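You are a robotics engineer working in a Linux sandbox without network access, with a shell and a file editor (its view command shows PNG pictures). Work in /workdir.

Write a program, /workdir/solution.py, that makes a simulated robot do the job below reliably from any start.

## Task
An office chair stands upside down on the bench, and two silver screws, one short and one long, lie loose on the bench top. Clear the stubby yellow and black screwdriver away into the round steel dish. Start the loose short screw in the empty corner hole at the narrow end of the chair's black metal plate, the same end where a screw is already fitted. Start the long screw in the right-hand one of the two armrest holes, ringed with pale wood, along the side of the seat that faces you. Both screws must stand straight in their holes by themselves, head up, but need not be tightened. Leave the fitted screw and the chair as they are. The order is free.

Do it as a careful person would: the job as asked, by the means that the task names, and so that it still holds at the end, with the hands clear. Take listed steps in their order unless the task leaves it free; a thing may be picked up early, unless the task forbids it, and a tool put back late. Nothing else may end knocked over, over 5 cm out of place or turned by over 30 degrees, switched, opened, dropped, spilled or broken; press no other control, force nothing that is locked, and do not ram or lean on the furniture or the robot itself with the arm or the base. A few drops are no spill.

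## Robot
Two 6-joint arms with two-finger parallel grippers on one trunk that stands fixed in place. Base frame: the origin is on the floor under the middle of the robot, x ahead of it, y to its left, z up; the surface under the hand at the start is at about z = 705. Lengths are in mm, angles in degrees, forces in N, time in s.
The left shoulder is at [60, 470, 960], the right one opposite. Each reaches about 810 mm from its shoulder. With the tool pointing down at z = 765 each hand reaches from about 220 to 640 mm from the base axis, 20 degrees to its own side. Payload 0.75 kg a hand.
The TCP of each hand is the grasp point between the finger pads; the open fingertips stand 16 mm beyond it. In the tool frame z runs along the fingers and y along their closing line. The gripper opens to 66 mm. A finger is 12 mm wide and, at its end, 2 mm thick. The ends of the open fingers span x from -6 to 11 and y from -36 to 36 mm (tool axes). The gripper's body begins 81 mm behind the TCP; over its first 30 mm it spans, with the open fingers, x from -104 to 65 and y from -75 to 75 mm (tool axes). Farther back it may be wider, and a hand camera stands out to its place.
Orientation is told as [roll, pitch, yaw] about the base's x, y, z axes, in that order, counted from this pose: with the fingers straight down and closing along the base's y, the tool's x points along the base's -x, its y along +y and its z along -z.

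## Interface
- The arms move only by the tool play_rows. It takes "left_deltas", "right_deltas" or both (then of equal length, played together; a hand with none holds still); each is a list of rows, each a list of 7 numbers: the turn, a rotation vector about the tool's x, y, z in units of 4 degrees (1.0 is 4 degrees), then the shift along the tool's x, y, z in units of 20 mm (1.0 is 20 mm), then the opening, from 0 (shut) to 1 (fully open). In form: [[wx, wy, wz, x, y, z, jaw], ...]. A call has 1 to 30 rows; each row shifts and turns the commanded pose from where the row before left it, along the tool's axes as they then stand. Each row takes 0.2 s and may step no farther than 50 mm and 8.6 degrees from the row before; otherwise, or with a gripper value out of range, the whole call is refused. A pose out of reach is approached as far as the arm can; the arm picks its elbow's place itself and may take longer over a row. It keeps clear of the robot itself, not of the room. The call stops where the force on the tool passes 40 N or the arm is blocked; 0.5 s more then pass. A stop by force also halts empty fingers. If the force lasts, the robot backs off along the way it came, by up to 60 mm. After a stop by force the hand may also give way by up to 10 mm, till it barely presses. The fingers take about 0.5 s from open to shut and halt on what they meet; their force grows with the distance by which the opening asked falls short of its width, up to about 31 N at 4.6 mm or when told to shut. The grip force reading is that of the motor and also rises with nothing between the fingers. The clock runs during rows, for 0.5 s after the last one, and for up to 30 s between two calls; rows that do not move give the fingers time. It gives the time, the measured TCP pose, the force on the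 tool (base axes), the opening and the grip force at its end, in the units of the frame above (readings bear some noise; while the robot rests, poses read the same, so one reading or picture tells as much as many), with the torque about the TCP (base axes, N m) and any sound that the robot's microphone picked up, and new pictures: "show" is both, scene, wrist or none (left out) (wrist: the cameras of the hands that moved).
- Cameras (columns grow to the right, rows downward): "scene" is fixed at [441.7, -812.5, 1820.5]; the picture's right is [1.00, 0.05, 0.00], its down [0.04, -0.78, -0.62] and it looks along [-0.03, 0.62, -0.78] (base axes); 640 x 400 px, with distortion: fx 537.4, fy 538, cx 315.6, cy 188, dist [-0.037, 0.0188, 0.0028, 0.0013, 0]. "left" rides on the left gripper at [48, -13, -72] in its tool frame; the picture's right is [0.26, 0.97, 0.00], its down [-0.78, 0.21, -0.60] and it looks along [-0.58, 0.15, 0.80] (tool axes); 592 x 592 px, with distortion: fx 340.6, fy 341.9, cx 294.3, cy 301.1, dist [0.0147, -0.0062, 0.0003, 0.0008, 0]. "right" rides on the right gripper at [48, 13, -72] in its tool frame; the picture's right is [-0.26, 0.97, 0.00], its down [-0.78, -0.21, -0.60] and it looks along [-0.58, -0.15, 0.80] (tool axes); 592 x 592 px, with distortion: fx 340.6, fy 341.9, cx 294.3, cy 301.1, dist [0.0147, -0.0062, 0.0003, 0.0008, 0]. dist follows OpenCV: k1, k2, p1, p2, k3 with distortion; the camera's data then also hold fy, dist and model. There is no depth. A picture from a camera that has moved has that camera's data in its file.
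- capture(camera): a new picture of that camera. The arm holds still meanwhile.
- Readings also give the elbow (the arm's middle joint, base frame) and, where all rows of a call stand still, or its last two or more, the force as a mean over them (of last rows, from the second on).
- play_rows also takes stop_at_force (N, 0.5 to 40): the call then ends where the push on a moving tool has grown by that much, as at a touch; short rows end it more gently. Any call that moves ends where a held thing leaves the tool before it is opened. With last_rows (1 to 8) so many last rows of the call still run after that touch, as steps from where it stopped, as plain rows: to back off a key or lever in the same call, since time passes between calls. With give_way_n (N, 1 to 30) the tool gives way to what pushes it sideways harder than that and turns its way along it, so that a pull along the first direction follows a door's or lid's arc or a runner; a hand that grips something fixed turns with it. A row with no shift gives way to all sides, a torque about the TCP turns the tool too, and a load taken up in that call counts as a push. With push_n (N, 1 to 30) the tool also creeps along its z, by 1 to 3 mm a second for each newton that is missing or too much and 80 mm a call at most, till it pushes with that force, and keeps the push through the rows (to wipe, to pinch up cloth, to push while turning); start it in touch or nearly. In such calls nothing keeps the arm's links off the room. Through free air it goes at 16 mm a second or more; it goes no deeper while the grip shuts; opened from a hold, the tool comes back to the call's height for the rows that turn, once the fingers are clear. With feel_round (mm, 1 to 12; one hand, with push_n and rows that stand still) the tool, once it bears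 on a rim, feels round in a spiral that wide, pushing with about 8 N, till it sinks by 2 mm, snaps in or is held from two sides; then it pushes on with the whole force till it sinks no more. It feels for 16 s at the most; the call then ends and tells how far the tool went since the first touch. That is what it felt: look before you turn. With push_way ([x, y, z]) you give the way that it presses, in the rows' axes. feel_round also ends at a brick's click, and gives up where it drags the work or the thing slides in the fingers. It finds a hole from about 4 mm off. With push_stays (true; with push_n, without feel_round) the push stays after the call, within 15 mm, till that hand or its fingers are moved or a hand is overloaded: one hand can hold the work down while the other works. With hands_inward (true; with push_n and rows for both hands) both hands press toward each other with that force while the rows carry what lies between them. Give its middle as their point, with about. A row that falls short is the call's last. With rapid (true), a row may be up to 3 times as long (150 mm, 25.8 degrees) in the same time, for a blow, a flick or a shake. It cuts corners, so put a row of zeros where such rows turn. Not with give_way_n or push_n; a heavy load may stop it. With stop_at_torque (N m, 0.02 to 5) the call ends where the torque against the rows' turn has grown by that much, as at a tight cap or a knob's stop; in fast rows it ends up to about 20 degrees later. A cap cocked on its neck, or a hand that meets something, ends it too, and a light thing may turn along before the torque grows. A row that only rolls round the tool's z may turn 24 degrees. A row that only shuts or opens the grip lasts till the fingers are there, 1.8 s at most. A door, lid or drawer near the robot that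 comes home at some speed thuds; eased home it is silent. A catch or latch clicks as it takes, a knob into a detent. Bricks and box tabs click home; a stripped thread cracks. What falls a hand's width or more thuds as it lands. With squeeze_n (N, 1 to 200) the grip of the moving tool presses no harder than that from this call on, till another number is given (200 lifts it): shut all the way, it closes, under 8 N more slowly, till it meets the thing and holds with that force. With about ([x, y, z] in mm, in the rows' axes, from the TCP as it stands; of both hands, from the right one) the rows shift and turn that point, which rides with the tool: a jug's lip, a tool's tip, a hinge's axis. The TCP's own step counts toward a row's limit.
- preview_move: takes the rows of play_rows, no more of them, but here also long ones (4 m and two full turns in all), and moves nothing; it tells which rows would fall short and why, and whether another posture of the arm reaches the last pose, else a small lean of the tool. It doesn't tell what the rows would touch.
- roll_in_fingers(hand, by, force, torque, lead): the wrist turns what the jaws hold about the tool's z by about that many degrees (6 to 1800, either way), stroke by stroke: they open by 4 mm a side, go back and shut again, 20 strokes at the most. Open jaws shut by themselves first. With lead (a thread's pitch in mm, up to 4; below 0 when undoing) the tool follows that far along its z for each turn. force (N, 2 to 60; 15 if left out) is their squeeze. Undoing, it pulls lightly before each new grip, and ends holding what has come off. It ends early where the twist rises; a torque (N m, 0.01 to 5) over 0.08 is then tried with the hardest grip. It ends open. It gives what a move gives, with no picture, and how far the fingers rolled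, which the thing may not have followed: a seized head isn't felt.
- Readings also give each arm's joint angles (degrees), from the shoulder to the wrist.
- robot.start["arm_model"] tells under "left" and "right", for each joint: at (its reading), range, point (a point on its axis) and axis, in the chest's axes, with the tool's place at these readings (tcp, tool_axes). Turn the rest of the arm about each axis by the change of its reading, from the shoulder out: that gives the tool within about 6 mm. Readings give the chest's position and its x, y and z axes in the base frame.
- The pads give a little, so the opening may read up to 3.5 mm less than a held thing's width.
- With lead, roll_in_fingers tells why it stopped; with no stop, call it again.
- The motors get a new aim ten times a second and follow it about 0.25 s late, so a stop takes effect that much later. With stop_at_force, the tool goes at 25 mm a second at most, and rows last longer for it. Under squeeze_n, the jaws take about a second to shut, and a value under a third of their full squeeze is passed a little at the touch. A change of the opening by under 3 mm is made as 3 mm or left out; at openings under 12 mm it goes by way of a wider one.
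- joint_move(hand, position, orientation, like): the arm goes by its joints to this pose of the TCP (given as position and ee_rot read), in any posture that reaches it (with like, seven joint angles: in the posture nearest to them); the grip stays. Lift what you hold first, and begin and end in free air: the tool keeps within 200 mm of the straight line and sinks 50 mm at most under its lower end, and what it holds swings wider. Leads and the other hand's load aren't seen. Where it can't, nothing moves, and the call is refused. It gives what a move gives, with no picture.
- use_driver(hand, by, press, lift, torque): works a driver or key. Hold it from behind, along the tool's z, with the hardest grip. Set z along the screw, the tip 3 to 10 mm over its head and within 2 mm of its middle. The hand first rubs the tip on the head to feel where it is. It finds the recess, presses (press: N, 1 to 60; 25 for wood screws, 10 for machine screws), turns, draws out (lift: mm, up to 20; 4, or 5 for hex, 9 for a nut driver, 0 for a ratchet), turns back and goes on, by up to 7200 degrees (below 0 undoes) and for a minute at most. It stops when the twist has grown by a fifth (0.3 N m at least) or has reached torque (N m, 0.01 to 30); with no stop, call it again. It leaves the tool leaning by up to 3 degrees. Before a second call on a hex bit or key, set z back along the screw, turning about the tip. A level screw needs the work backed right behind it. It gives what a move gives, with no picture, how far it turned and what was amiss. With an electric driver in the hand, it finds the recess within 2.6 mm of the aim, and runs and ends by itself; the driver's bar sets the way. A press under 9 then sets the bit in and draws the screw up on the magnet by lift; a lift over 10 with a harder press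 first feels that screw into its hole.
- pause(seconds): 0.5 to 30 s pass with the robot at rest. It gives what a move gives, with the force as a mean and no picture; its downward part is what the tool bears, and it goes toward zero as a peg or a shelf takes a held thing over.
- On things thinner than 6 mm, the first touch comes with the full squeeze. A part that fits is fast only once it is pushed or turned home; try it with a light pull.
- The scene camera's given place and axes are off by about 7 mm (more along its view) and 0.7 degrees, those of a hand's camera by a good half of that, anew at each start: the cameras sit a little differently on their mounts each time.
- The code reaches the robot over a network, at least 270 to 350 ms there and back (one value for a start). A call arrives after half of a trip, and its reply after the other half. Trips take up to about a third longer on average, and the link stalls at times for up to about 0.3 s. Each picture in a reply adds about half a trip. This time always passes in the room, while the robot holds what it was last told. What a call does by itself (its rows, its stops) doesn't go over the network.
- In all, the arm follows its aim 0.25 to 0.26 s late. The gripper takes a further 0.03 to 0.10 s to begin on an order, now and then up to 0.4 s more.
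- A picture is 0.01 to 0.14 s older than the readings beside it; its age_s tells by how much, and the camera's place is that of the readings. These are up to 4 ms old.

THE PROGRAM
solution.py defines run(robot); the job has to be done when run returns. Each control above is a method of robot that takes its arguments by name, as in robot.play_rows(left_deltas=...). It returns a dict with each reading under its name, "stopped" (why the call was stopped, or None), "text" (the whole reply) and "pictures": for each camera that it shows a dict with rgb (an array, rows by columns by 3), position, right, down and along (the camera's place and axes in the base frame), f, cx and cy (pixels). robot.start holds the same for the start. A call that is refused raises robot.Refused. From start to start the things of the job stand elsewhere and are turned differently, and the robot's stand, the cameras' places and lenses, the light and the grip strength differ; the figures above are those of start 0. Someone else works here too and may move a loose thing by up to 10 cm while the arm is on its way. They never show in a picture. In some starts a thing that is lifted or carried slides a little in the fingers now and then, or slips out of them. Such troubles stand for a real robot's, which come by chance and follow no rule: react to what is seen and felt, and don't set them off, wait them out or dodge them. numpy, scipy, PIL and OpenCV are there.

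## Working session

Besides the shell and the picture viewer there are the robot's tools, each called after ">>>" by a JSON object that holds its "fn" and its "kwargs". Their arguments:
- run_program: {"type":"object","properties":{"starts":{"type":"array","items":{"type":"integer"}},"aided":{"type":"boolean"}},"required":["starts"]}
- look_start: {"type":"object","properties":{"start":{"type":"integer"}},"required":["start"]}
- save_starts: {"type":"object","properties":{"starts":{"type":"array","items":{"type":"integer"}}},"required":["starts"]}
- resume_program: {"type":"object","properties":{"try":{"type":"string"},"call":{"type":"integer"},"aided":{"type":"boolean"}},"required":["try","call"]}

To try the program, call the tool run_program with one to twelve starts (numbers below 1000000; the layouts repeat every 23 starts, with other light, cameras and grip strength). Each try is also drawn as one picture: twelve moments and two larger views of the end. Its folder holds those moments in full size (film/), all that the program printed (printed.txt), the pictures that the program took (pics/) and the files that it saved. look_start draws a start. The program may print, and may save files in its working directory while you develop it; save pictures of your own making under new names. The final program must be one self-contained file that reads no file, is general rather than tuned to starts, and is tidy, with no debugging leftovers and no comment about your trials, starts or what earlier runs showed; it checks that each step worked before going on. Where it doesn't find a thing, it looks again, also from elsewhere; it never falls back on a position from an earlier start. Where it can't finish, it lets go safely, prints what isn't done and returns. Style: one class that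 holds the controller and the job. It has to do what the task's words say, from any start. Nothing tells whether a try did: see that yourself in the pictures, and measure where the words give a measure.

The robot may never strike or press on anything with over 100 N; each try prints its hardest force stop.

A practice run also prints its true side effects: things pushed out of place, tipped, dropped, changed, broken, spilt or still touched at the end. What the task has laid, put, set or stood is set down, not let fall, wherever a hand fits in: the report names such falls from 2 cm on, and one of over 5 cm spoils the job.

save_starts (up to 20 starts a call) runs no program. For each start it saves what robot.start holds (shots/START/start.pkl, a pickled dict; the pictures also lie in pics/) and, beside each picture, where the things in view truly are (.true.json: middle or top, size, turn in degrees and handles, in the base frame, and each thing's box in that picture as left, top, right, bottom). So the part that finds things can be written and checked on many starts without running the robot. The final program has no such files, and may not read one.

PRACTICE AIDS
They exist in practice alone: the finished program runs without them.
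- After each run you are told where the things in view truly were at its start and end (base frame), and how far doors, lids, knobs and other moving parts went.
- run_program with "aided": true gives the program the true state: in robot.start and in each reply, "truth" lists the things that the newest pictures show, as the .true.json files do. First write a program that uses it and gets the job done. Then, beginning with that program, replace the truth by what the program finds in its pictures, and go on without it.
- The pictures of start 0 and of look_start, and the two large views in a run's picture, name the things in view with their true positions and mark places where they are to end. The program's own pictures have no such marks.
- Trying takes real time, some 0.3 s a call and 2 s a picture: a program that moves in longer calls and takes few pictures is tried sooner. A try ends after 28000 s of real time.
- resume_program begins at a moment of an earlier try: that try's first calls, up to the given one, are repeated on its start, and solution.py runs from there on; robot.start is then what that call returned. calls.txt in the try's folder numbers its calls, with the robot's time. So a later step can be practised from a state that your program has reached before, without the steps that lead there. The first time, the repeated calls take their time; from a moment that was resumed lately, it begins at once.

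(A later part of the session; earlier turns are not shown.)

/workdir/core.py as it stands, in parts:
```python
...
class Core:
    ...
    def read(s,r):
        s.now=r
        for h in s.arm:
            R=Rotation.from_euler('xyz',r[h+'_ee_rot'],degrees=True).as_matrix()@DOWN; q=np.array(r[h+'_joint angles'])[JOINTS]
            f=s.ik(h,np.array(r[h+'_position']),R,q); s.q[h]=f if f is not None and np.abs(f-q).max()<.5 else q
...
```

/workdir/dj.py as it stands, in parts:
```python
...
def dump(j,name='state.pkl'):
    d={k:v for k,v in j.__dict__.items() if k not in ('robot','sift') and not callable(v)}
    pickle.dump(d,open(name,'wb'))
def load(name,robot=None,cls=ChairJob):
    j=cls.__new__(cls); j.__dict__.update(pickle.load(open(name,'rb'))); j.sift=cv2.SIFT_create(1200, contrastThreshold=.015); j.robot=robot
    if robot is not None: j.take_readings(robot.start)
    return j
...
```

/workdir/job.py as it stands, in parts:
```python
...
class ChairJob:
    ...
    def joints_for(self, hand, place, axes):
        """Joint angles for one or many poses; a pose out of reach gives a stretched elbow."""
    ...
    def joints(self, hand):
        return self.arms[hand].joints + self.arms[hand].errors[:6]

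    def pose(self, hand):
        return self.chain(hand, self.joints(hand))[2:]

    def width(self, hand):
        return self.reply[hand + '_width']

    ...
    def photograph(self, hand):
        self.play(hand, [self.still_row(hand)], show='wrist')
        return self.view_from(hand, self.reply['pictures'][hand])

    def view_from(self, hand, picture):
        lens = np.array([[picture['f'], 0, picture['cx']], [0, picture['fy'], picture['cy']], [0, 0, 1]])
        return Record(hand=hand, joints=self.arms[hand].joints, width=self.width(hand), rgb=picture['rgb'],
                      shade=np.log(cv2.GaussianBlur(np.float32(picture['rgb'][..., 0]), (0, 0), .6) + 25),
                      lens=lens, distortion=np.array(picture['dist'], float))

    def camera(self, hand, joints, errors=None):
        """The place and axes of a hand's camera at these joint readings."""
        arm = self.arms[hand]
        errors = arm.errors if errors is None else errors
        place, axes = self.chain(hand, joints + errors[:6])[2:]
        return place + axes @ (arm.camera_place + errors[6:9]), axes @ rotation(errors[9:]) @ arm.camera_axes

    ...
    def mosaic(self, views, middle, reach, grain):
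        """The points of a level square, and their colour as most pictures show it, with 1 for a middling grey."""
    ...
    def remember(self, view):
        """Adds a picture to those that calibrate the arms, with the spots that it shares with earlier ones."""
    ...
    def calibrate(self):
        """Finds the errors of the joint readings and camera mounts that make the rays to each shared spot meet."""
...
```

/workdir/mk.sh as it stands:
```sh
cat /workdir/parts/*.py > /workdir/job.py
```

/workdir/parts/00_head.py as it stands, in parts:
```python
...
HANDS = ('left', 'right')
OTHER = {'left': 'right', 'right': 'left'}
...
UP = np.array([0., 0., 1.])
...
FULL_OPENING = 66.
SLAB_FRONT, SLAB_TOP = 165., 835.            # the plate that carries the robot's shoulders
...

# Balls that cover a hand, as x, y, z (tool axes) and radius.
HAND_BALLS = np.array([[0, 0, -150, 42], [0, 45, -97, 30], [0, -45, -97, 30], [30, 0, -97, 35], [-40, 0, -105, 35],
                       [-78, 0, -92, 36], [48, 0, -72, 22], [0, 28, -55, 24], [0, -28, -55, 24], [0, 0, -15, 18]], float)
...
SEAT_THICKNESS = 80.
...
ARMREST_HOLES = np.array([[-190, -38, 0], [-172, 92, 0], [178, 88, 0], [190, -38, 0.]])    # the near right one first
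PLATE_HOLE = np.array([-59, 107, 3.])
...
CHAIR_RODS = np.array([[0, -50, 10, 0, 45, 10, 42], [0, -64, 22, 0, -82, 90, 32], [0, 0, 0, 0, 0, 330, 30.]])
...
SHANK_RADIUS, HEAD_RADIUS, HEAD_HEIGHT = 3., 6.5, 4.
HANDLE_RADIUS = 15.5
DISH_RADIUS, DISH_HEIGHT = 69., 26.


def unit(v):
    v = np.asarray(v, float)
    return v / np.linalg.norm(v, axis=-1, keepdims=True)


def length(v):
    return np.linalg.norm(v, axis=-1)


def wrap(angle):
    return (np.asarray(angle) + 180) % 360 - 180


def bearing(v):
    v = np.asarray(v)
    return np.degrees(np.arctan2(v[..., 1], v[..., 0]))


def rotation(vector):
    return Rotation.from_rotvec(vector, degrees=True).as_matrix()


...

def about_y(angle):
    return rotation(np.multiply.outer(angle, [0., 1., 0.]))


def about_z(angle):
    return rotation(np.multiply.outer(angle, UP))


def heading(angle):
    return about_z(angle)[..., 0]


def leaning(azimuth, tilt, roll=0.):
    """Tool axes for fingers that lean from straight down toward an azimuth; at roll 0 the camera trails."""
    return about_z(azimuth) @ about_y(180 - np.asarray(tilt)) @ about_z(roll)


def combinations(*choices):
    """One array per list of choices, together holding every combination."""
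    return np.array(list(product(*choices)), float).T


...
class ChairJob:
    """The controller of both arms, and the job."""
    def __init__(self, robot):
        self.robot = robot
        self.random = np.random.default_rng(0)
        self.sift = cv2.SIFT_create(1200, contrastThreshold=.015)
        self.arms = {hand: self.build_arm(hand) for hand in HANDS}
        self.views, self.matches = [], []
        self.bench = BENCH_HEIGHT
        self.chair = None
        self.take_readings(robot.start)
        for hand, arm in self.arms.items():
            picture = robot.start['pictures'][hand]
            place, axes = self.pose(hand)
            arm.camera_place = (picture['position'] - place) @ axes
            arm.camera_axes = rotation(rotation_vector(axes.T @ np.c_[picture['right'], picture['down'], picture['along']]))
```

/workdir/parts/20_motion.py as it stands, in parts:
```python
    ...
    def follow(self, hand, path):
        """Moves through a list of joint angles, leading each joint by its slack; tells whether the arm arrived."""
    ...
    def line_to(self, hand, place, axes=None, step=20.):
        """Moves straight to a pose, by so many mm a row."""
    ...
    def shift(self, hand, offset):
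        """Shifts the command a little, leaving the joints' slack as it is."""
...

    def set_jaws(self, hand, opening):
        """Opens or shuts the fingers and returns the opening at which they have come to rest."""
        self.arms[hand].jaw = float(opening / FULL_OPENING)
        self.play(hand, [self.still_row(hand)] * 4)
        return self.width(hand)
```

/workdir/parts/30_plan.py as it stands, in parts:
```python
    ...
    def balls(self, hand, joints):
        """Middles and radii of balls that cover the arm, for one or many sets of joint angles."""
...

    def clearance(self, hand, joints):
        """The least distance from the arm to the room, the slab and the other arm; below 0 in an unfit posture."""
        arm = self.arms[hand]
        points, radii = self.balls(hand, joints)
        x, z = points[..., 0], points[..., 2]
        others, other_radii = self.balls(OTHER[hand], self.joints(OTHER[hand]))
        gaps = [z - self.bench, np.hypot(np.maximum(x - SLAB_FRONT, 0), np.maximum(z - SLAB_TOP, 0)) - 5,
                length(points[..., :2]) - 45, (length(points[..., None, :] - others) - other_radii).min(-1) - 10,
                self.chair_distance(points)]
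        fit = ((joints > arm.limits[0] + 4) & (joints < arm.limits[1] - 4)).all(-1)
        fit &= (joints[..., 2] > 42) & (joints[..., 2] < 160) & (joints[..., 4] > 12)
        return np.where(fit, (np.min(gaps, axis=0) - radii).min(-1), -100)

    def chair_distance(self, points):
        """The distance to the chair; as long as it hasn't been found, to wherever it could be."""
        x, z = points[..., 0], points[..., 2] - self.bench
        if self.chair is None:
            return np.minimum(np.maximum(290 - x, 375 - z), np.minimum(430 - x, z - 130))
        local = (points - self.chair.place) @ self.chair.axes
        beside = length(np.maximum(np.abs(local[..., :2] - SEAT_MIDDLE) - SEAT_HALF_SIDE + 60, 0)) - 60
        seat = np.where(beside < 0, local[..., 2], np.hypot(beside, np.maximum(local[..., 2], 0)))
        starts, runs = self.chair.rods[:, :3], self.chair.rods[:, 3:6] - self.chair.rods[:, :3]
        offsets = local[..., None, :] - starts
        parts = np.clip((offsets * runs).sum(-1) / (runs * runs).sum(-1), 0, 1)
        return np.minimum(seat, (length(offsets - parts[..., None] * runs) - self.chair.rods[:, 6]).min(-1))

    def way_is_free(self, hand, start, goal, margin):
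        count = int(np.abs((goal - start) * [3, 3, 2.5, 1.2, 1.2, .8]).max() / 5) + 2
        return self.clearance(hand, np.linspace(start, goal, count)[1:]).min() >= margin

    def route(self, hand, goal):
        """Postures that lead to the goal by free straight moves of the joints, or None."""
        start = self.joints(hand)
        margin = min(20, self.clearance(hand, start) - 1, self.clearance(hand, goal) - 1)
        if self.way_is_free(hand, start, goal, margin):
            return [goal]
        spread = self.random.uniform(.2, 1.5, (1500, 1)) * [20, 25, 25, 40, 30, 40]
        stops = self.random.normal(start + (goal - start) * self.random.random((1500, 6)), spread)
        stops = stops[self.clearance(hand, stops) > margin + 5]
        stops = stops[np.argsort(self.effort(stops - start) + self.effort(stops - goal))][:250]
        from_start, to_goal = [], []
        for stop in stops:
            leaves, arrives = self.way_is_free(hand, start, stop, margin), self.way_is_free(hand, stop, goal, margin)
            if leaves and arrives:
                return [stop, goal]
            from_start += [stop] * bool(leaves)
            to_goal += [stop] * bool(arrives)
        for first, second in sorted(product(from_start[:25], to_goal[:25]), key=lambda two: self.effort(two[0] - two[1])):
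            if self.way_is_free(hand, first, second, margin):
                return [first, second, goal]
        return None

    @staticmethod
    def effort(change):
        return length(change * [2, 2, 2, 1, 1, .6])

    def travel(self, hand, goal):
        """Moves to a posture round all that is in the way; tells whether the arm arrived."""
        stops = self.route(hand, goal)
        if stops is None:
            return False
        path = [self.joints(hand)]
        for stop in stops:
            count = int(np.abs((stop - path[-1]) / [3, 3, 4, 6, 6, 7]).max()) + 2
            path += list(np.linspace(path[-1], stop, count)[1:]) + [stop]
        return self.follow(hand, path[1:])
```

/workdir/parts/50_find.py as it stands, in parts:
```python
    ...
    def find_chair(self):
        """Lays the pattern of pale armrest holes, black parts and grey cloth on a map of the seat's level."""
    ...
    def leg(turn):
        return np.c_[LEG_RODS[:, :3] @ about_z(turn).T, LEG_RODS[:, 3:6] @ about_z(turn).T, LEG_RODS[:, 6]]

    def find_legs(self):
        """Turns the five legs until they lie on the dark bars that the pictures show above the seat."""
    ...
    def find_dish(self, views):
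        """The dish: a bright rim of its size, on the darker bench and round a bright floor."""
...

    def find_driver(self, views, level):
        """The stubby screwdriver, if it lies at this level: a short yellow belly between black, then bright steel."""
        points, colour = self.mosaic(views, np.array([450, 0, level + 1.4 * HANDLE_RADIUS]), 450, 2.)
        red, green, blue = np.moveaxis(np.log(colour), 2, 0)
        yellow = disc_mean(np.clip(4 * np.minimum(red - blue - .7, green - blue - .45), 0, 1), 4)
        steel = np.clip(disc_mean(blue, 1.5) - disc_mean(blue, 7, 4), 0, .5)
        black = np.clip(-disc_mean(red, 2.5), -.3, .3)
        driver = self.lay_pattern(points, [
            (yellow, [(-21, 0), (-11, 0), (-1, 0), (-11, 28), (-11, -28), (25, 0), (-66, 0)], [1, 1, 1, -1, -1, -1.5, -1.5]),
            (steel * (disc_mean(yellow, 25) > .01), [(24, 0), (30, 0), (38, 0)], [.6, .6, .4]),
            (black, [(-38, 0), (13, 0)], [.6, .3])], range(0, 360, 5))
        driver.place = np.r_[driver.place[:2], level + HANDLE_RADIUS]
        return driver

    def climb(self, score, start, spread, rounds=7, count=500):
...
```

```bash
cd /workdir && python3 - <<'EOF'
p='parts/30_plan.py'; s=open(p).read()
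a=s.index("    def clearance("); b=s.index("        local = (points - self.chair.place)")
s=s[:a]+'''    def fit(self, hand, joints):
        """Whether postures lie within the joints' ranges, with the elbow and the wrist not stretched out."""
        low, high = self.arms[hand].limits
        return ((joints > low + 4) & (joints < high - 4)).all(-1) & (np.abs(joints[..., 2] - 103) < 60) & (joints[..., 4] > 12)

    def clearance(self, hand, joints, headroom=0.):
        """The least distance from the arm to the room and to the robot, whose other arm is parked.

        The bench and the seat count as higher by the headroom, for what lies on them and what the hand holds.
        """
        points, radii = self.balls(hand, joints)
        x, z = points[..., 0], points[..., 2]
        others, other_radii = self.balls(OTHER[hand], self.parked(OTHER[hand]))
        gaps = [z - self.bench - headroom, np.hypot(np.maximum(x - SLAB_FRONT, 0), np.maximum(z - SLAB_TOP, 0)) - 5,
                length(points[..., :2]) - 45, (length(points[..., None, :] - others) - other_radii).min(-1) - 10,
                self.chair_distance(points, headroom)]
        return np.where(self.fit(hand, joints), (np.min(gaps, axis=0) - radii).min(-1), -100)

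    def chair_distance(self, points, headroom=0.):
        """The distance to the chair; as long as it hasn't been found, to wherever it could be."""
        if self.chair is None:
            x, z = points[..., 0], points[..., 2] - self.bench
            return np.minimum(np.maximum(290 - x, 375 - z), np.minimum(430 - x, z - 130))
'''+s[b:]
s=s.replace("seat = np.where(beside < 0, local[..., 2], np.hypot(beside, np.maximum(local[..., 2], 0)))","above = local[..., 2] - headroom\n        seat = np.where(beside < 0, above, np.hypot(beside, np.maximum(above, 0)))")
a=s.index("    def way_is_free(")
s=s[:a]+'''    def way_is_free(self, hand, start, goal, margin):
        count = int(np.abs((goal - start) * [3, 3, 2.5, 1.2, 1.2, .8]).max() / 5) + 2
        return self.clearance(hand, np.linspace(start, goal, count)[1:], HEADROOM).min() >= margin

    def route(self, hand, goal, margin):
        """Postures that lead to the goal by free straight moves of the joints, or None."""
        start = self.joints(hand)
        margin = min(margin, self.clearance(hand, np.array([start, goal]), HEADROOM).min() - 1)
        if self.way_is_free(hand, start, goal, margin):
            return [goal]
        between = start + (goal - start) * self.random.random((2000, 6))
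        between[::2, 1:3] += (self.parked(hand)[1:3] - between[::2, 1:3]) * self.random.random((1000, 1))
        stops = self.random.normal(between, self.random.uniform(.1, 1.2, (2000, 1)) * [20, 25, 25, 40, 30, 40])
        stops = stops[self.clearance(hand, stops, HEADROOM) > margin + 3]
        from_start, to_goal = [], []
        for stop in stops[np.argsort(self.effort(stops - start) + self.effort(stops - goal))][:400]:
            leaves, arrives = self.way_is_free(hand, start, stop, margin), self.way_is_free(hand, stop, goal, margin)
            if leaves and arrives:
                return [stop, goal]
            from_start += [stop] * bool(leaves)
            to_goal += [stop] * bool(arrives)
        for first, second in sorted(product(from_start[:30], to_goal[:30]), key=lambda two: self.effort(two[0] - two[1])):
            if self.way_is_free(hand, first, second, margin):
                return [first, second, goal]
        return None

    @staticmethod
    def effort(change):
        return length(change * [2, 2, 2, 1, 1, .6])

    def travel(self, hand, goal):
        """Moves to a posture round all that is in the way; tells whether the arm arrived."""
        if self.working == OTHER[hand] and not self.travel(self.working, self.parked(self.working)):
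            return False
        self.working = hand
        stops = self.route(hand, goal, 20) or self.route(hand, goal, 10)
        if stops is None:
            return False
        path = [self.joints(hand)]
        for stop in stops:
            count = int(np.abs((stop - path[-1]) / [3, 3, 4, 6, 6, 7]).max()) + 2
            path += list(np.linspace(path[-1], stop, count)[1:]) + [stop]
        return self.follow(hand, path[1:])

    def drawn_back(self, hand, wrist, azimuth, tilt, roll=0.):
        """The posture with the wrist at a place on its own side; azimuth and roll count toward the other arm."""
        arm = self.arms[hand]
        axes = leaning(arm.sign * azimuth, tilt, arm.sign * roll)
        return self.joints_for(hand, np.multiply(wrist, [1, -arm.sign, 1]) + axes[:, 2] * arm.hand, axes)

    def parked(self, hand):
        return self.drawn_back(hand, (110, 300, 1230), 75, 0)

    def choose(self, hand, places, axes, cost, rise=0.):
        """The best of many poses that the hand can get to, coming down by the rise at the end; None if there is none."""
        work, entry = self.joints_for(hand, places, axes), self.joints_for(hand, places + rise * UP, axes)
        cost = cost + np.maximum(65 - work[:, 2], 0) / 8 + np.maximum(30 - work[:, 4], 0) / 8
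        fit = np.flatnonzero(self.fit(hand, work) & self.fit(hand, entry) & (np.abs(work - entry).max(-1) < 70))
        fit = fit[np.argsort(cost[fit])]
        for some in np.array_split(fit, len(fit) // 300 + 1) if len(fit) else ():
            room = np.minimum(self.clearance(hand, work[some]) + 8, self.clearance(hand, entry[some], HEADROOM))
            if room.max() > 13:
                total = np.where(room > 13, cost[some] + np.maximum(30 - room, 0) / 6, np.inf)
                best = some[total.argmin()]
                return Record(hand=hand, index=best, place=places[best], axes=axes[best], entry=entry[best], cost=total.min())
        return None
'''+"\n"
open(p,'w').write(s)
p='parts/00_head.py'; s=open(p).read()
s=s.replace("        self.chair = None\n","        self.chair = self.dish = None\n        self.working = None                  # the one hand that isn't parked\n")
s=s.replace("\n# Balls that cover","HEADROOM = 45.                               # kept over the bench and the seat while travelling\nRISE = 85.                                   # from how high a hand comes straight down on its work\n\n# Balls that cover")
s=s.replace('''def about_y(''','''def about_x(angle):
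    return rotation(np.multiply.outer(angle, [1., 0., 0.]))


def about_y(''')
open(p,'w').write(s)
p='parts/20_motion.py'; s=open(p).read()
s=s.replace('''    def set_jaws(''','''    def lift(self, hand, height):
        return self.line_to(hand, self.pose(hand)[0] + height * UP, step=12)

    def come_down(self, hand, place, axes):
        """Lowers the tool to a pose, the last of the way in small steps that end where it bears on something."""
        if not self.line_to(hand, place + 7 * UP, axes, step=10):
            return False
        heights = []
        for _ in range(20):
            error = place - self.pose(hand)[0]
            heights.append(-error[2])
            if heights[-1] < .5 or (len(heights) > 3 and heights[-4] - heights[-1] < .6):
                return heights[-1] < 6
            if not self.shift(hand, np.r_[.7 * error[:2], -np.clip(heights[-1] / 2, 1, 2)]):
                break
        return False

    def set_jaws(''')
open(p,'w').write(s)
p='parts/50_find.py'; s=open(p).read()
s=s.replace('''    def find_driver(self, views, level):
        """The stubby screwdriver, if it lies at this level: a short yellow belly between black, then bright steel."""
        points, colour = self.mosaic(views, np.array([450, 0, level + 1.4 * HANDLE_RADIUS]), 450, 2.)
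''','''    def find_driver(self, views, near, reach):
        """The stubby screwdriver, near a point of the top that it lies on: a short yellow belly, then bright steel."""
        level = near[2]
        points, colour = self.mosaic(views, near + 1.4 * HANDLE_RADIUS * UP, reach + 70, 2.)
''')
s=s.replace('''        steel = np.clip(''','''        yellow[(self.chair_distance(points) < 25) != (level > self.bench + SEAT_THICKNESS / 2)] = 0
        steel = np.clip(''')
s=s.replace('''        driver.place = np.r_[driver.place[:2], level + HANDLE_RADIUS]
        return driver
''','''        driver.place = np.r_[driver.place[:2], level]
        return driver
''')
open(p,'w').write(s)
EOF
cat > parts/60_steps.py <<'EOF'
    # ------------------------------------------------------------------ looking round

    def look_round(self, outlooks):
        """Pictures from both hands, drawn back over the slab."""
        return [self.remember(self.photograph(hand)) for hand in sorted(HANDS, key=lambda hand: hand != self.working)
                for outlook in outlooks if self.travel(hand, self.drawn_back(hand, *outlook))]

    def look_at(self, hands, target, elevation=80., azimuth=None, roll=0.):
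        """A picture of a point from as near the wished side and height as one of the hands can get, or None."""
        azimuths, tilts, rolls, distances = combinations(range(0, 360, 12), range(0, 90, 10), (0, 45, 90, 180, -90, -45),
                                                         (85, 120, 170, 230))
        axes = leaning(azimuths, tilts, rolls)
        places = target - axes[..., 2] * distances[:, None]
        options = []
        for hand in hands:
            sight = target - places - axes @ self.arms[hand].camera_place
            wish = leaning(bearing(sight) if azimuth is None else azimuth, 90 - elevation)[..., 2]
            hidden = np.min([self.chair_distance(target - unit(sight) * back) for back in (30, 60, 100, 150)], axis=0) < 3
            cost = 5 * length(unit(sight) - wish) + distances / 60 + np.abs(wrap(rolls - roll)) / 90 + 10 * hidden
            options.append(self.choose(hand, places, axes, cost + (hand != self.working) / 2))
        for option in sorted(filter(None, options), key=lambda option: option.cost):
            if self.travel(option.hand, option.entry):
                return self.remember(self.photograph(option.hand))
        return None

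    def survey(self):
        """Draws both hands back, calibrates them on the room, and finds the chair with its legs."""
        for hand in HANDS:
            self.remember(self.view_from(hand, self.robot.start['pictures'][hand]))
            self.line_to(hand, np.r_[140, self.pose(hand)[0][1:]])
        for hand in HANDS:
            self.travel(hand, self.parked(hand))
        for outlooks in OUTLOOKS, MORE_OUTLOOKS:
            self.look_round(outlooks)
            self.calibrate()
            self.chair = self.find_chair()
            if self.chair:
                break
        else:
            raise RuntimeError('the chair was not found')
        for hand in HANDS:
            toward = bearing(self.chair.place - [190, -self.arms[hand].sign * 210, 0]) * self.arms[hand].sign
            if self.travel(hand, self.drawn_back(hand, (190, 210, 1000), toward, 62)):
                self.remember(self.photograph(hand))
        turn, score = self.find_legs()
        print('legs', turn, score)
        if score > .05:
            self.chair.rods = np.vstack([CHAIR_RODS] + [self.leg(turn + 72 * k) for k in range(5)])

    def on_chair(self, spot):
        return self.chair.place + self.chair.axes @ spot

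    # ------------------------------------------------------------------ moving what lies on a top

    @staticmethod
    def grasp_axes(direction, pitch, bank, roll):
        """Tool axes that close across a lying thing, leaning along it by the pitch and sideways by the bank."""
        return about_z(direction) @ about_x(bank) @ leaning(0., pitch, roll)

    @staticmethod
    def grasp_places(middle, axes, level, opening):
        """Where the TCP has to be for the pads to take a thing round this middle, with the fingertips just on the top."""
        places = middle - 4 * axes[..., 2] + 3.5 * axes[..., 2:, 0] * axes[..., 0]
        lowest = places[..., 2] + 16 * axes[..., 2, 2] - np.abs(axes[..., 2, :2]) @ [6, opening / 2 + 2]
        return places + axes[..., 2] * (np.maximum(level - lowest, 0) / axes[..., 2, 2])[..., None]

    def plan_transfer(self, thing, spots, directions, cost):
        """The hand and poses that best take a lying thing and lay it down with its grip at one of the spots."""
        banks = np.linspace(-thing.bank, thing.bank, 5)
        index, end_banks = combinations(range(len(spots)), banks)
        index = index.astype(int)
        plans = []
        for hand, pitch, roll in product(HANDS, (0, -12, 12, -24, 24), (0, 180)):
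            axes = self.grasp_axes(thing.heading, pitch, banks, roll)
            places = self.grasp_places(thing.grip, axes, thing.place[2], thing.opening)
            take = self.choose(hand, places, axes, np.abs(banks) / 6 + abs(pitch) / 15, RISE)
            if take:
                axes = self.grasp_axes(directions[index], pitch, end_banks, roll)
                places = spots[index] - axes @ ((thing.grip - take.place) @ take.axes)
                leave = self.choose(hand, places, axes, cost[index] + np.abs(end_banks) / 6, RISE)
                plans += [(take, leave)] if leave else []
        return min(plans, key=lambda plan: plan[0].cost + plan[1].cost, default=(None, None))

    def driver_near(self, views, near, reach):
        driver = self.find_driver(views, near, reach)
        driver.grip = driver.place - BELLY * heading(driver.heading) + HANDLE_RADIUS * UP
        driver.bank, driver.opening = 16., 54.
        print('driver', driver.place, driver.heading, driver.score)
        return driver

    def clear_driver(self):
        self.dish = self.find_dish(self.views)
        print('dish', self.dish)
        view = self.look_at(HANDS, self.dish.place, roll=90)
        self.dish = self.find_dish([view])
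        print('dish', self.dish)
        driver = self.driver_near(self.views, self.on_chair(np.array([-100, 0, 0])), 250)
        view = self.look_at(HANDS, driver.grip)
        driver = self.driver_near([view], driver.place, 130)
        directions = np.arange(0., 360, 15)
        spots = self.dish.place + (DISH_FLOOR + HANDLE_RADIUS) * UP - BELLY * heading(directions)
        take, leave = self.plan_transfer(driver, spots, directions, np.zeros(len(spots)))
        print(take, leave)
        hand = take.hand
        print(self.travel(hand, take.entry))
        self.set_jaws(hand, driver.opening)
        self.line_to(hand, take.place + 40 * UP, take.axes)
        self.driver_near([self.photograph(hand)], driver.place, 100)
        print(self.come_down(hand, take.place, take.axes), self.pose(hand)[0] - take.place)
        print(self.set_jaws(hand, 0))
        self.lift(hand, RISE)
        print(self.travel(hand, leave.entry), self.width(hand))
        print('dish', self.find_dish([self.photograph(hand)]))
        print(self.come_down(hand, leave.place - 2 * UP, leave.axes), self.pose(hand)[0] - leave.place)
        self.set_jaws(hand, 42)
        self.lift(hand, RISE)
        self.set_jaws(hand, FULL_OPENING)
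        self.driver_near([self.photograph(hand)], self.dish.place + DISH_FLOOR * UP, 100)
EOF
python3 - <<'EOF'
p='/workdir/parts/00_head.py'; s=open(p).read()
s=s.replace("HANDLE_RADIUS = 15.5\nDISH_RADIUS, DISH_HEIGHT = 69., 26.\n","""HANDLE_RADIUS, BELLY = 15.5, 12.             # the screwdriver's handle is thickest this far behind the middle
DISH_RADIUS, DISH_HEIGHT, DISH_FLOOR = 69., 26., 5.

# Postures to look round from: the wrist's place, and the tool's azimuth, tilt and roll.
OUTLOOKS = [((140, 210, 1240), 50, 10), ((140, 210, 1240), 22, 12), ((140, 210, 1240), -5, 8), ((200, 210, 1120), 20, 10, -40),
            ((190, 210, 1020), 10, 35, -90), ((190, 210, 1020), 25, 40)]
MORE_OUTLOOKS = [((150, 300, 1240), 40, 12), ((150, 130, 1240), 5, 12), ((150, 130, 1240), 65, 12), ((180, 210, 1100), -15, 20)]
""")
open(p,'w').write(s)
EOF
sh mk.sh; cat > solution.py <<'EOF'
import sys; sys.path.insert(0,'/workdir')
from dj import *
import contextlib,traceback
def run(robot):
    j=ChairJob(robot); t=time.time()
    with contextlib.redirect_stdout(open('log.txt','w')):
      try:
        j.survey(); j.clear_driver()
        for hand in sorted(HANDS,key=lambda h:h!=j.working):
          for hole in (ARMREST_HOLES[0],PLATE_HOLE):
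            P=j.on_chair(hole); b=bearing(P-j.arms[hand].shoulder)
            for el,az,roll in ((75,b,180),(45,b-35,0),(35,b+35,0)):
                v=j.look_at([hand],P,el,az,roll)
                if v: v.tag=(hole is PLATE_HOLE); c=j.camera(hand,v.joints)[0]; print(hand,v.tag,length(P-c),bearing(P-c)-b,np.degrees(np.arcsin(unit(c-P)[2])),j.joints(hand))
        j.calibrate()
      except Exception: traceback.print_exc(file=sys.stdout)
      sys.stdout.flush()
    print(time.time()-t); dump(j)
EOF
cat > t0.py <<'EOF'
from dj import *
j=load('runs/027_start9/state2.pkl'); j.working=None
for h in HANDS:
    print(j.parked(h),j.clearance(h,j.parked(h),45))
    c=j.chair; j.chair=None
    print([j.clearance(h,j.drawn_back(h,*o),45).round() for o in OUTLOOKS+MORE_OUTLOOKS]); j.chair=c
t=time.time()
j.chair.rods = np.vstack([CHAIR_RODS] + [j.leg(27 + 72 * k) for k in range(5)])
d=j.driver_near(j.views,j.on_chair(np.array([-100,0,0])),250); di=np.arange(0.,360,15)
print(j.plan_transfer(d,j.dish.place+20*UP-12*heading(di),di,di*0),time.time()-t)
j.travel=lambda h,g:print(g); j.look_at(HANDS,d.grip); print(time.time()-t)
EOF
python3 t0.py
```

```text
[ 73.64 -34.86 126.83   0.    88.03  -1.36] 178.65362724913155
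[np.float64(53.0), np.float64(22.0), np.float64(22.0), np.float64(20.0), np.float64(16.0), np.float64(25.0), np.float64(28.0), np.float64(6.0), np.float64(60.0), np.float64(19.0)]
[ 73.64 -34.87 126.84   0.    88.04  -1.36] 154.37495307952372
[np.float64(53.0), np.float64(22.0), np.float64(22.0), np.float64(20.0), np.float64(16.0), np.float64(26.0), np.float64(28.0), np.float64(6.0), np.float64(60.0), np.float64(19.0)]
driver [ 449.02 -164.25  785.  ] 345 3.4102182
(namespace(hand='right', index=np.int64(3), place=array([ 437.26, -161.74,  804.88]), axes=array([[ 0.97, -0.26,  0.04],
       [-0.26, -0.96,  0.13],
       [ 0.  , -0.14, -0.99]]), entry=array([  37.26,   26.55,   85.83,    5.57,   61.4 , -130.14]), cost=np.float64(2.210944990194908)), namespace(hand='right', index=np.int64(77), place=array([ 254.49, -179.51,  729.42]), axes=array([[-0.71, -0.71, -0.  ],
       [-0.71,  0.71, -0.  ],
       [ 0.  ,  0.  , -1.  ]]), entry=array([ 56.21,  16.46, 119.81,   0.  ,  43.73,  11.21]), cost=np.float64(0.15265546861032026))) 0.6672055721282959
[39.67 22.46 94.   -0.79 53.55  4.09]
[58.79 42.27 66.51  1.5  31.23 87.79]
0.7552878856658936
```

```bash
cd /workdir && ls && wc -l parts/*.py && cat solution.py && cat dj.py && cat mk.sh
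```

```text
__pycache__
core.py
crop.py
dev
dj.py
dv.py
job.py
lib.py
m.png
m2.png
m_left.png
m_right.png
m_scene.png
mk.sh
mont.py
parts
pics
plot.py
runs
shots
solution.py
start0
t0.py
t1.py
t2.py
t3.py
t4.py
t5.py
t6.py
t7.py
tab.py
tr.py
  140 parts/00_head.py
   57 parts/10_kin.py
   84 parts/20_motion.py
  111 parts/30_plan.py
  120 parts/40_cam.py
  167 parts/50_find.py
  118 parts/60_steps.py
  797 total
import sys; sys.path.insert(0,'/workdir')
from dj import *
import contextlib,traceback
def run(robot):
    j=ChairJob(robot); t=time.time()
    with contextlib.redirect_stdout(open('log.txt','w')):
      try:
        j.survey(); j.clear_driver()
        for hand in sorted(HANDS,key=lambda h:h!=j.working):
          for hole in (ARMREST_HOLES[0],PLATE_HOLE):
            P=j.on_chair(hole); b=bearing(P-j.arms[hand].shoulder)
            for el,az,roll in ((75,b,180),(45,b-35,0),(35,b+35,0)):
                v=j.look_at([hand],P,el,az,roll)
                if v: v.tag=(hole is PLATE_HOLE); c=j.camera(hand,v.joints)[0]; print(hand,v.tag,length(P-c),bearing(P-c)-b,np.degrees(np.arcsin(unit(c-P)[2])),j.joints(hand))
        j.calibrate()
      except Exception: traceback.print_exc(file=sys.stdout)
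      sys.stdout.flush()
    print(time.time()-t); dump(j)
import sys,pickle,time,os
from job import *
import job
np.set_printoptions(suppress=True,linewidth=200,precision=2)
class Fake:
    def __init__(s,start): s.start=start
def dump(j,name='state.pkl'):
    d={k:v for k,v in j.__dict__.items() if k not in ('robot','sift') and not callable(v)}
    pickle.dump(d,open(name,'wb'))
def load(name,robot=None,cls=ChairJob):
    j=cls.__new__(cls); j.__dict__.update(pickle.load(open(name,'rb'))); j.sift=cv2.SIFT_create(1200, contrastThreshold=.015); j.robot=robot
    if robot is not None: j.take_readings(robot.start)
    return j
def draw(j,view,tip,axis,parts,half=40,z=5,centre=None):
    sight=unit(tip+12*axis-j.camera(view.hand,view.joints)[0]); ac=unit(np.cross(axis,sight)); bk=np.cross(ac,axis)*np.sign(axis@sight)
    al,r,an=parts.reshape(-1,3).T[...,None]; P=tip+al*axis+r*(np.cos(np.radians(an))*ac+np.sin(np.radians(an))*bk)
    return mark(j,view,P,tip+14*axis if centre is None else centre,half,z)
def mark(j,view,P,centre,half=40,z=5,text=''):
    u=j.pixels(view,P); c=np.round(j.pixels(view,centre)).astype(int)-half
    M=np.array([[z,0,-c[0]*z],[0,z,-c[1]*z]],float); im=cv2.warpAffine(view.rgb[...,::-1],M,(int(2*half*z),int(2*half*z)),flags=cv2.INTER_CUBIC)
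    for p in (u-c)*z: cv2.circle(im,tuple(np.round(p).astype(int)),1,(0,0,255),-1)
    cv2.putText(im,text,(3,14),0,.5,(0,255,0))
    return im
cat /workdir/parts/*.py > /workdir/job.py
```

```bash
cd /workdir && cat parts/00_head.py parts/10_kin.py parts/20_motion.py
```

```text
"""Puts the stubby screwdriver into the dish and starts two screws in an upturned office chair.

Lengths are in mm and angles in degrees. A pose is a place and a matrix whose columns are the tool's axes.
"""
from itertools import product
from types import SimpleNamespace as Record

import cv2
import numpy as np
from scipy import ndimage
from scipy.optimize import least_squares
from scipy.spatial.transform import Rotation

HANDS = ('left', 'right')
OTHER = {'left': 'right', 'right': 'left'}
JOINTS = [0, 1, 3, 4, 5, 6]                  # the readings that belong to real joints
UP = np.array([0., 0., 1.])
TOOL_DOWN = np.diag([-1., 1., -1.])          # the tool's axes at roll = pitch = yaw = 0
FULL_OPENING = 66.
SLAB_FRONT, SLAB_TOP = 165., 835.            # the plate that carries the robot's shoulders
BENCH_HEIGHT = 705.                          # as told; measured before anything is touched
HEADROOM = 45.                               # kept over the bench and the seat while travelling
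RISE = 85.                                   # from how high a hand comes straight down on its work

# Balls that cover a hand, as x, y, z (tool axes) and radius.
HAND_BALLS = np.array([[0, 0, -150, 42], [0, 45, -97, 30], [0, -45, -97, 30], [30, 0, -97, 35], [-40, 0, -105, 35],
                       [-78, 0, -92, 36], [48, 0, -72, 22], [0, 28, -55, 24], [0, -28, -55, 24], [0, 0, -15, 18]], float)
# Corners of a finger, with y counted from its pad.
FINGER = np.array([[-6, 0, 16], [6, 0, 16], [-6, 2, 16], [6, 2, 16], [-10, 0, -60], [26, 0, -50], [27, 36, -50], [-10, 36, -60]])

# The chair's build, in its own axes: the origin is the foot of its column on the upturned face of the seat,
# x runs across the seat away from the robot and y toward the plate's narrow end.
SEAT_THICKNESS = 80.
SEAT_MIDDLE, SEAT_HALF_SIDE = np.array([0, 25.]), np.array([250, 235.])
ARMREST_HOLES = np.array([[-190, -38, 0], [-172, 92, 0], [178, 88, 0], [190, -38, 0.]])    # the near right one first
PLATE_HOLE = np.array([-59, 107, 3.])
BLACK_SPOTS = np.array([[-20, -30, 0], [-15, 10, 0], [20, -60, 0], [-60, -90, 0], [-252, -90, 0], [-243, 20, 0.]])
CLOTH_SPOTS = np.array([[-90, 0, 0], [-130, 90, 0], [-150, -130, 0], [0, -155, 0], [-150, 25, 0.]])
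# Rods that cover its housing, knob and column, and one leg of the star with its castor: both ends and a radius.
CHAIR_RODS = np.array([[0, -50, 10, 0, 45, 10, 42], [0, -64, 22, 0, -82, 90, 32], [0, 0, 0, 0, 0, 330, 30.]])
LEG_RODS = np.array([[0, 0, 305, 300, 0, 343, 24], [295, 0, 360, 295, 0, 392, 40.]])

SCREW_LENGTHS = {'short': 26., 'long': 34.}
SHANK_RADIUS, HEAD_RADIUS, HEAD_HEIGHT = 3., 6.5, 4.
HANDLE_RADIUS, BELLY = 15.5, 12.             # the screwdriver's handle is thickest this far behind the middle
DISH_RADIUS, DISH_HEIGHT, DISH_FLOOR = 69., 26., 5.

# Postures to look round from: the wrist's place, and the tool's azimuth, tilt and roll.
OUTLOOKS = [((140, 210, 1240), 50, 10), ((140, 210, 1240), 22, 12), ((140, 210, 1240), -5, 8), ((200, 210, 1120), 20, 10, -40),
            ((190, 210, 1020), 10, 35, -90), ((190, 210, 1020), 25, 40)]
MORE_OUTLOOKS = [((150, 300, 1240), 40, 12), ((150, 130, 1240), 5, 12), ((150, 130, 1240), 65, 12), ((180, 210, 1100), -15, 20)]


def unit(v):
    v = np.asarray(v, float)
    return v / np.linalg.norm(v, axis=-1, keepdims=True)


def length(v):
    return np.linalg.norm(v, axis=-1)


def wrap(angle):
    return (np.asarray(angle) + 180) % 360 - 180


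def bearing(v):
    v = np.asarray(v)
    return np.degrees(np.arctan2(v[..., 1], v[..., 0]))


def rotation(vector):
    return Rotation.from_rotvec(vector, degrees=True).as_matrix()


def rotation_vector(matrix):
    return Rotation.from_matrix(matrix).as_rotvec(degrees=True)


def about_x(angle):
    return rotation(np.multiply.outer(angle, [1., 0., 0.]))


def about_y(angle):
    return rotation(np.multiply.outer(angle, [0., 1., 0.]))


def about_z(angle):
    return rotation(np.multiply.outer(angle, UP))


def heading(angle):
    return about_z(angle)[..., 0]


def leaning(azimuth, tilt, roll=0.):
    """Tool axes for fingers that lean from straight down toward an azimuth; at roll 0 the camera trails."""
    return about_z(azimuth) @ about_y(180 - np.asarray(tilt)) @ about_z(roll)


def combinations(*choices):
    """One array per list of choices, together holding every combination."""
    return np.array(list(product(*choices)), float).T


def disc_mean(picture, outer, inner=0.):
    """The mean round every pixel over a disc or a ring; the radii are in pixels."""
    distance = np.hypot(*np.ogrid[-int(outer) - 1:int(outer) + 2, -int(outer) - 1:int(outer) + 2])
    weights = np.clip(outer + .5 - distance, 0, 1) * (np.clip(distance - inner + .5, 0, 1) if inner else 1)
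    return cv2.filter2D(picture, -1, weights / weights.sum())


def peak(scores):
    return np.unravel_index(np.argmax(scores), scores.shape)


def sample(picture, spots):
    """A picture's values at (column, row) spots, blended between its pixels."""
    return ndimage.map_coordinates(picture, [spots[..., 1], spots[..., 0]], order=1, mode='nearest')


class ChairJob:
    """The controller of both arms, and the job."""

    def __init__(self, robot):
        self.robot = robot
        self.random = np.random.default_rng(0)
        self.sift = cv2.SIFT_create(1200, contrastThreshold=.015)
        self.arms = {hand: self.build_arm(hand) for hand in HANDS}
        self.views, self.matches = [], []
        self.bench = BENCH_HEIGHT
        self.chair = self.dish = None
        self.working = None                  # the one hand that isn't parked
        self.take_readings(robot.start)
        for hand, arm in self.arms.items():
            picture = robot.start['pictures'][hand]
            place, axes = self.pose(hand)
            arm.camera_place = (picture['position'] - place) @ axes
            arm.camera_axes = rotation(rotation_vector(axes.T @ np.c_[picture['right'], picture['down'], picture['along']]))

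    # ------------------------------------------------------------------ kinematics

    def build_arm(self, hand):
        start = self.robot.start
        model = start['arm_model'][hand]
        points = np.array(model['point'])
        upper = points[3] - points[1]
        azimuth = -np.sign(points[1, 1]) * model['at'][0]
        return Record(sign=-np.sign(points[1, 1]), shoulder=start['chest position'] + points[1],
                      upper=length(upper), fore=length(points[5] - points[3]), hand=length(model['tcp'] - points[5]),
                      bend=np.degrees(np.arctan2(upper @ heading(azimuth), upper[2])) - model['at'][1],
                      limits=np.array(model['range'])[JOINTS].T,
                      errors=np.zeros(12),            # of the six joint readings, the camera's place and its axes
                      lead=np.array([0, -.5, 0, 0, 0, 0]),     # by how much the command is ahead of the joints
                      jaw=1., joints=None)

    def chain(self, hand, joints):
        """Elbow, wrist, TCP and tool axes for one or many sets of joint angles."""
        arm, q = self.arms[hand], np.asarray(joints, float).T
        plane = about_z(arm.sign * q[0])
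        elbow = arm.shoulder + (plane @ about_y(q[1] + arm.bend))[..., 2] * arm.upper
        forearm = plane @ about_y(q[1] + q[2])
        wrist = elbow + forearm[..., 2] * arm.fore
        axes = forearm @ about_z(arm.sign * q[3]) @ about_y(q[4]) @ about_z(arm.sign * q[5])
        return elbow, wrist, wrist + axes[..., 2] * arm.hand, axes

    def joints_for(self, hand, place, axes):
        """Joint angles for one or many poses; a pose out of reach gives a stretched elbow."""
        arm = self.arms[hand]
        wrist = place - axes[..., 2] * arm.hand - arm.shoulder
        span, a, b = length(wrist), arm.upper, arm.fore
        elbow, rise, inner = np.degrees(np.arccos(np.clip(
            [(span ** 2 - a * a - b * b) / (2 * a * b), wrist[..., 2] / span, (span ** 2 + a * a - b * b) / (2 * a * span)],
            -1, 1)))
        rest = (about_z(bearing(wrist)) @ about_y(rise - inner + elbow)).swapaxes(-1, -2) @ axes
        return np.stack([arm.sign * bearing(wrist), rise - inner - arm.bend, elbow + arm.bend,
                         arm.sign * bearing(rest[..., 2]), np.degrees(np.arccos(np.clip(rest[..., 2, 2], -1, 1))),
                         arm.sign * bearing(rest[..., 2, :] * [-1, 1, 0])], axis=-1)

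    def take_readings(self, reply):
        """Keeps a reply; the joint angles are refined by the pose, which is told more finely."""
        self.reply = reply
        for hand, arm in self.arms.items():
            told = np.array(reply[hand + '_joint angles'])[JOINTS]
            axes = Rotation.from_euler('xyz', reply[hand + '_ee_rot'], degrees=True).as_matrix() @ TOOL_DOWN
            fine = self.joints_for(hand, np.array(reply[hand + '_position']), axes)
            arm.joints = fine if np.abs(fine - told).max() < .5 else told

    def joints(self, hand):
        return self.arms[hand].joints + self.arms[hand].errors[:6]

    def pose(self, hand):
        return self.chain(hand, self.joints(hand))[2:]

    def width(self, hand):
        return self.reply[hand + '_width']

    # ------------------------------------------------------------------ moving

    def play(self, hand, rows, **options):
        """Plays rows of any number; tells whether all of them ran."""
        for first in range(0, len(rows), 30):
            self.take_readings(self.robot.play_rows(**{hand + '_deltas': rows[first:first + 30]}, **options))
            if self.reply['stopped']:
                self.arms[hand].lead = np.zeros(6)
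                return False
        return True

    def still_row(self, hand):
        return [0.] * 6 + [self.arms[hand].jaw]

    def slack(self, hand, joints):
        """How far the command has to be behind or ahead of each joint before friction and weight let it move."""
        reach = length((self.chain(hand, joints)[1] - self.arms[hand].shoulder)[:2])
        return np.array([-.15, -1.3 - reach / 700, -.5, -.1, -.3, -.1]), np.array([.15, .5, .4, .1, .2, .1])

    def follow(self, hand, path):
        """Moves through a list of joint angles, leading each joint by its slack; tells whether the arm arrived."""
        arm = self.arms[hand]
        begin = last = arm.joints
        lead = arm.lead
        place, axes = self.chain(hand, begin + lead)[2:]
        rows = []
        for joints in np.asarray(path) - arm.errors[:6]:
            behind, ahead = self.slack(hand, joints)
            lead = np.where(joints - last > .03, ahead, np.where(joints - last < -.03, behind, lead))
            next_place, next_axes = self.chain(hand, joints + lead)[2:]
            turn, shift = rotation_vector(axes.T @ next_axes), next_place - place
            count = int(max(length(shift) / 48, length(turn) / 8.4)) + 1
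            for part in range(count):
                along = shift @ axes @ rotation(turn * part / count)
                rows.append([*map(float, turn / count / 4), *map(float, along / count / 20), arm.jaw])
            last, place, axes = joints, next_place, next_axes
        if not self.play(hand, rows + [self.still_row(hand)]):
            return False
        left_over = np.clip(last + lead - arm.joints, *self.slack(hand, arm.joints))
        arm.lead = np.where(np.abs(arm.joints - begin) > .2, lead, left_over)
        return np.abs(arm.joints - last).max() < 4

    def line_to(self, hand, place, axes=None, step=20.):
        """Moves straight to a pose, by so many mm a row."""
        start, start_axes = self.pose(hand)
        turn = np.zeros(3) if axes is None else rotation_vector(start_axes.T @ axes)
        count = int(max(length(place - start) / step, length(turn) / 5)) + 1
        parts = np.arange(1, count + 1)[:, None] / count
        path = self.joints_for(hand, start + (place - start) * parts, start_axes @ rotation(turn * parts))
        return self.follow(hand, path)

    def shift(self, hand, offset):
        """Shifts the command a little, leaving the joints' slack as it is."""
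        arm = self.arms[hand]
        place, axes = self.chain(hand, arm.joints + arm.lead)[2:]
        along = offset @ self.pose(hand)[1]
        if not self.play(hand, [[0., 0., 0., *map(float, along / 20), arm.jaw]]):
            return False
        arm.lead = self.joints_for(hand, place + axes @ along, axes) - arm.joints
        return True

    def lift(self, hand, height):
        return self.line_to(hand, self.pose(hand)[0] + height * UP, step=12)

    def come_down(self, hand, place, axes):
        """Lowers the tool to a pose, the last of the way in small steps that end where it bears on something."""
        if not self.line_to(hand, place + 7 * UP, axes, step=10):
            return False
        heights = []
        for _ in range(20):
            error = place - self.pose(hand)[0]
            heights.append(-error[2])
            if heights[-1] < .5 or (len(heights) > 3 and heights[-4] - heights[-1] < .6):
                return heights[-1] < 6
            if not self.shift(hand, np.r_[.7 * error[:2], -np.clip(heights[-1] / 2, 1, 2)]):
                break
        return False

    def set_jaws(self, hand, opening):
        """Opens or shuts the fingers and returns the opening at which they have come to rest."""
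        self.arms[hand].jaw = float(opening / FULL_OPENING)
        self.play(hand, [self.still_row(hand)] * 4)
        return self.width(hand)
```

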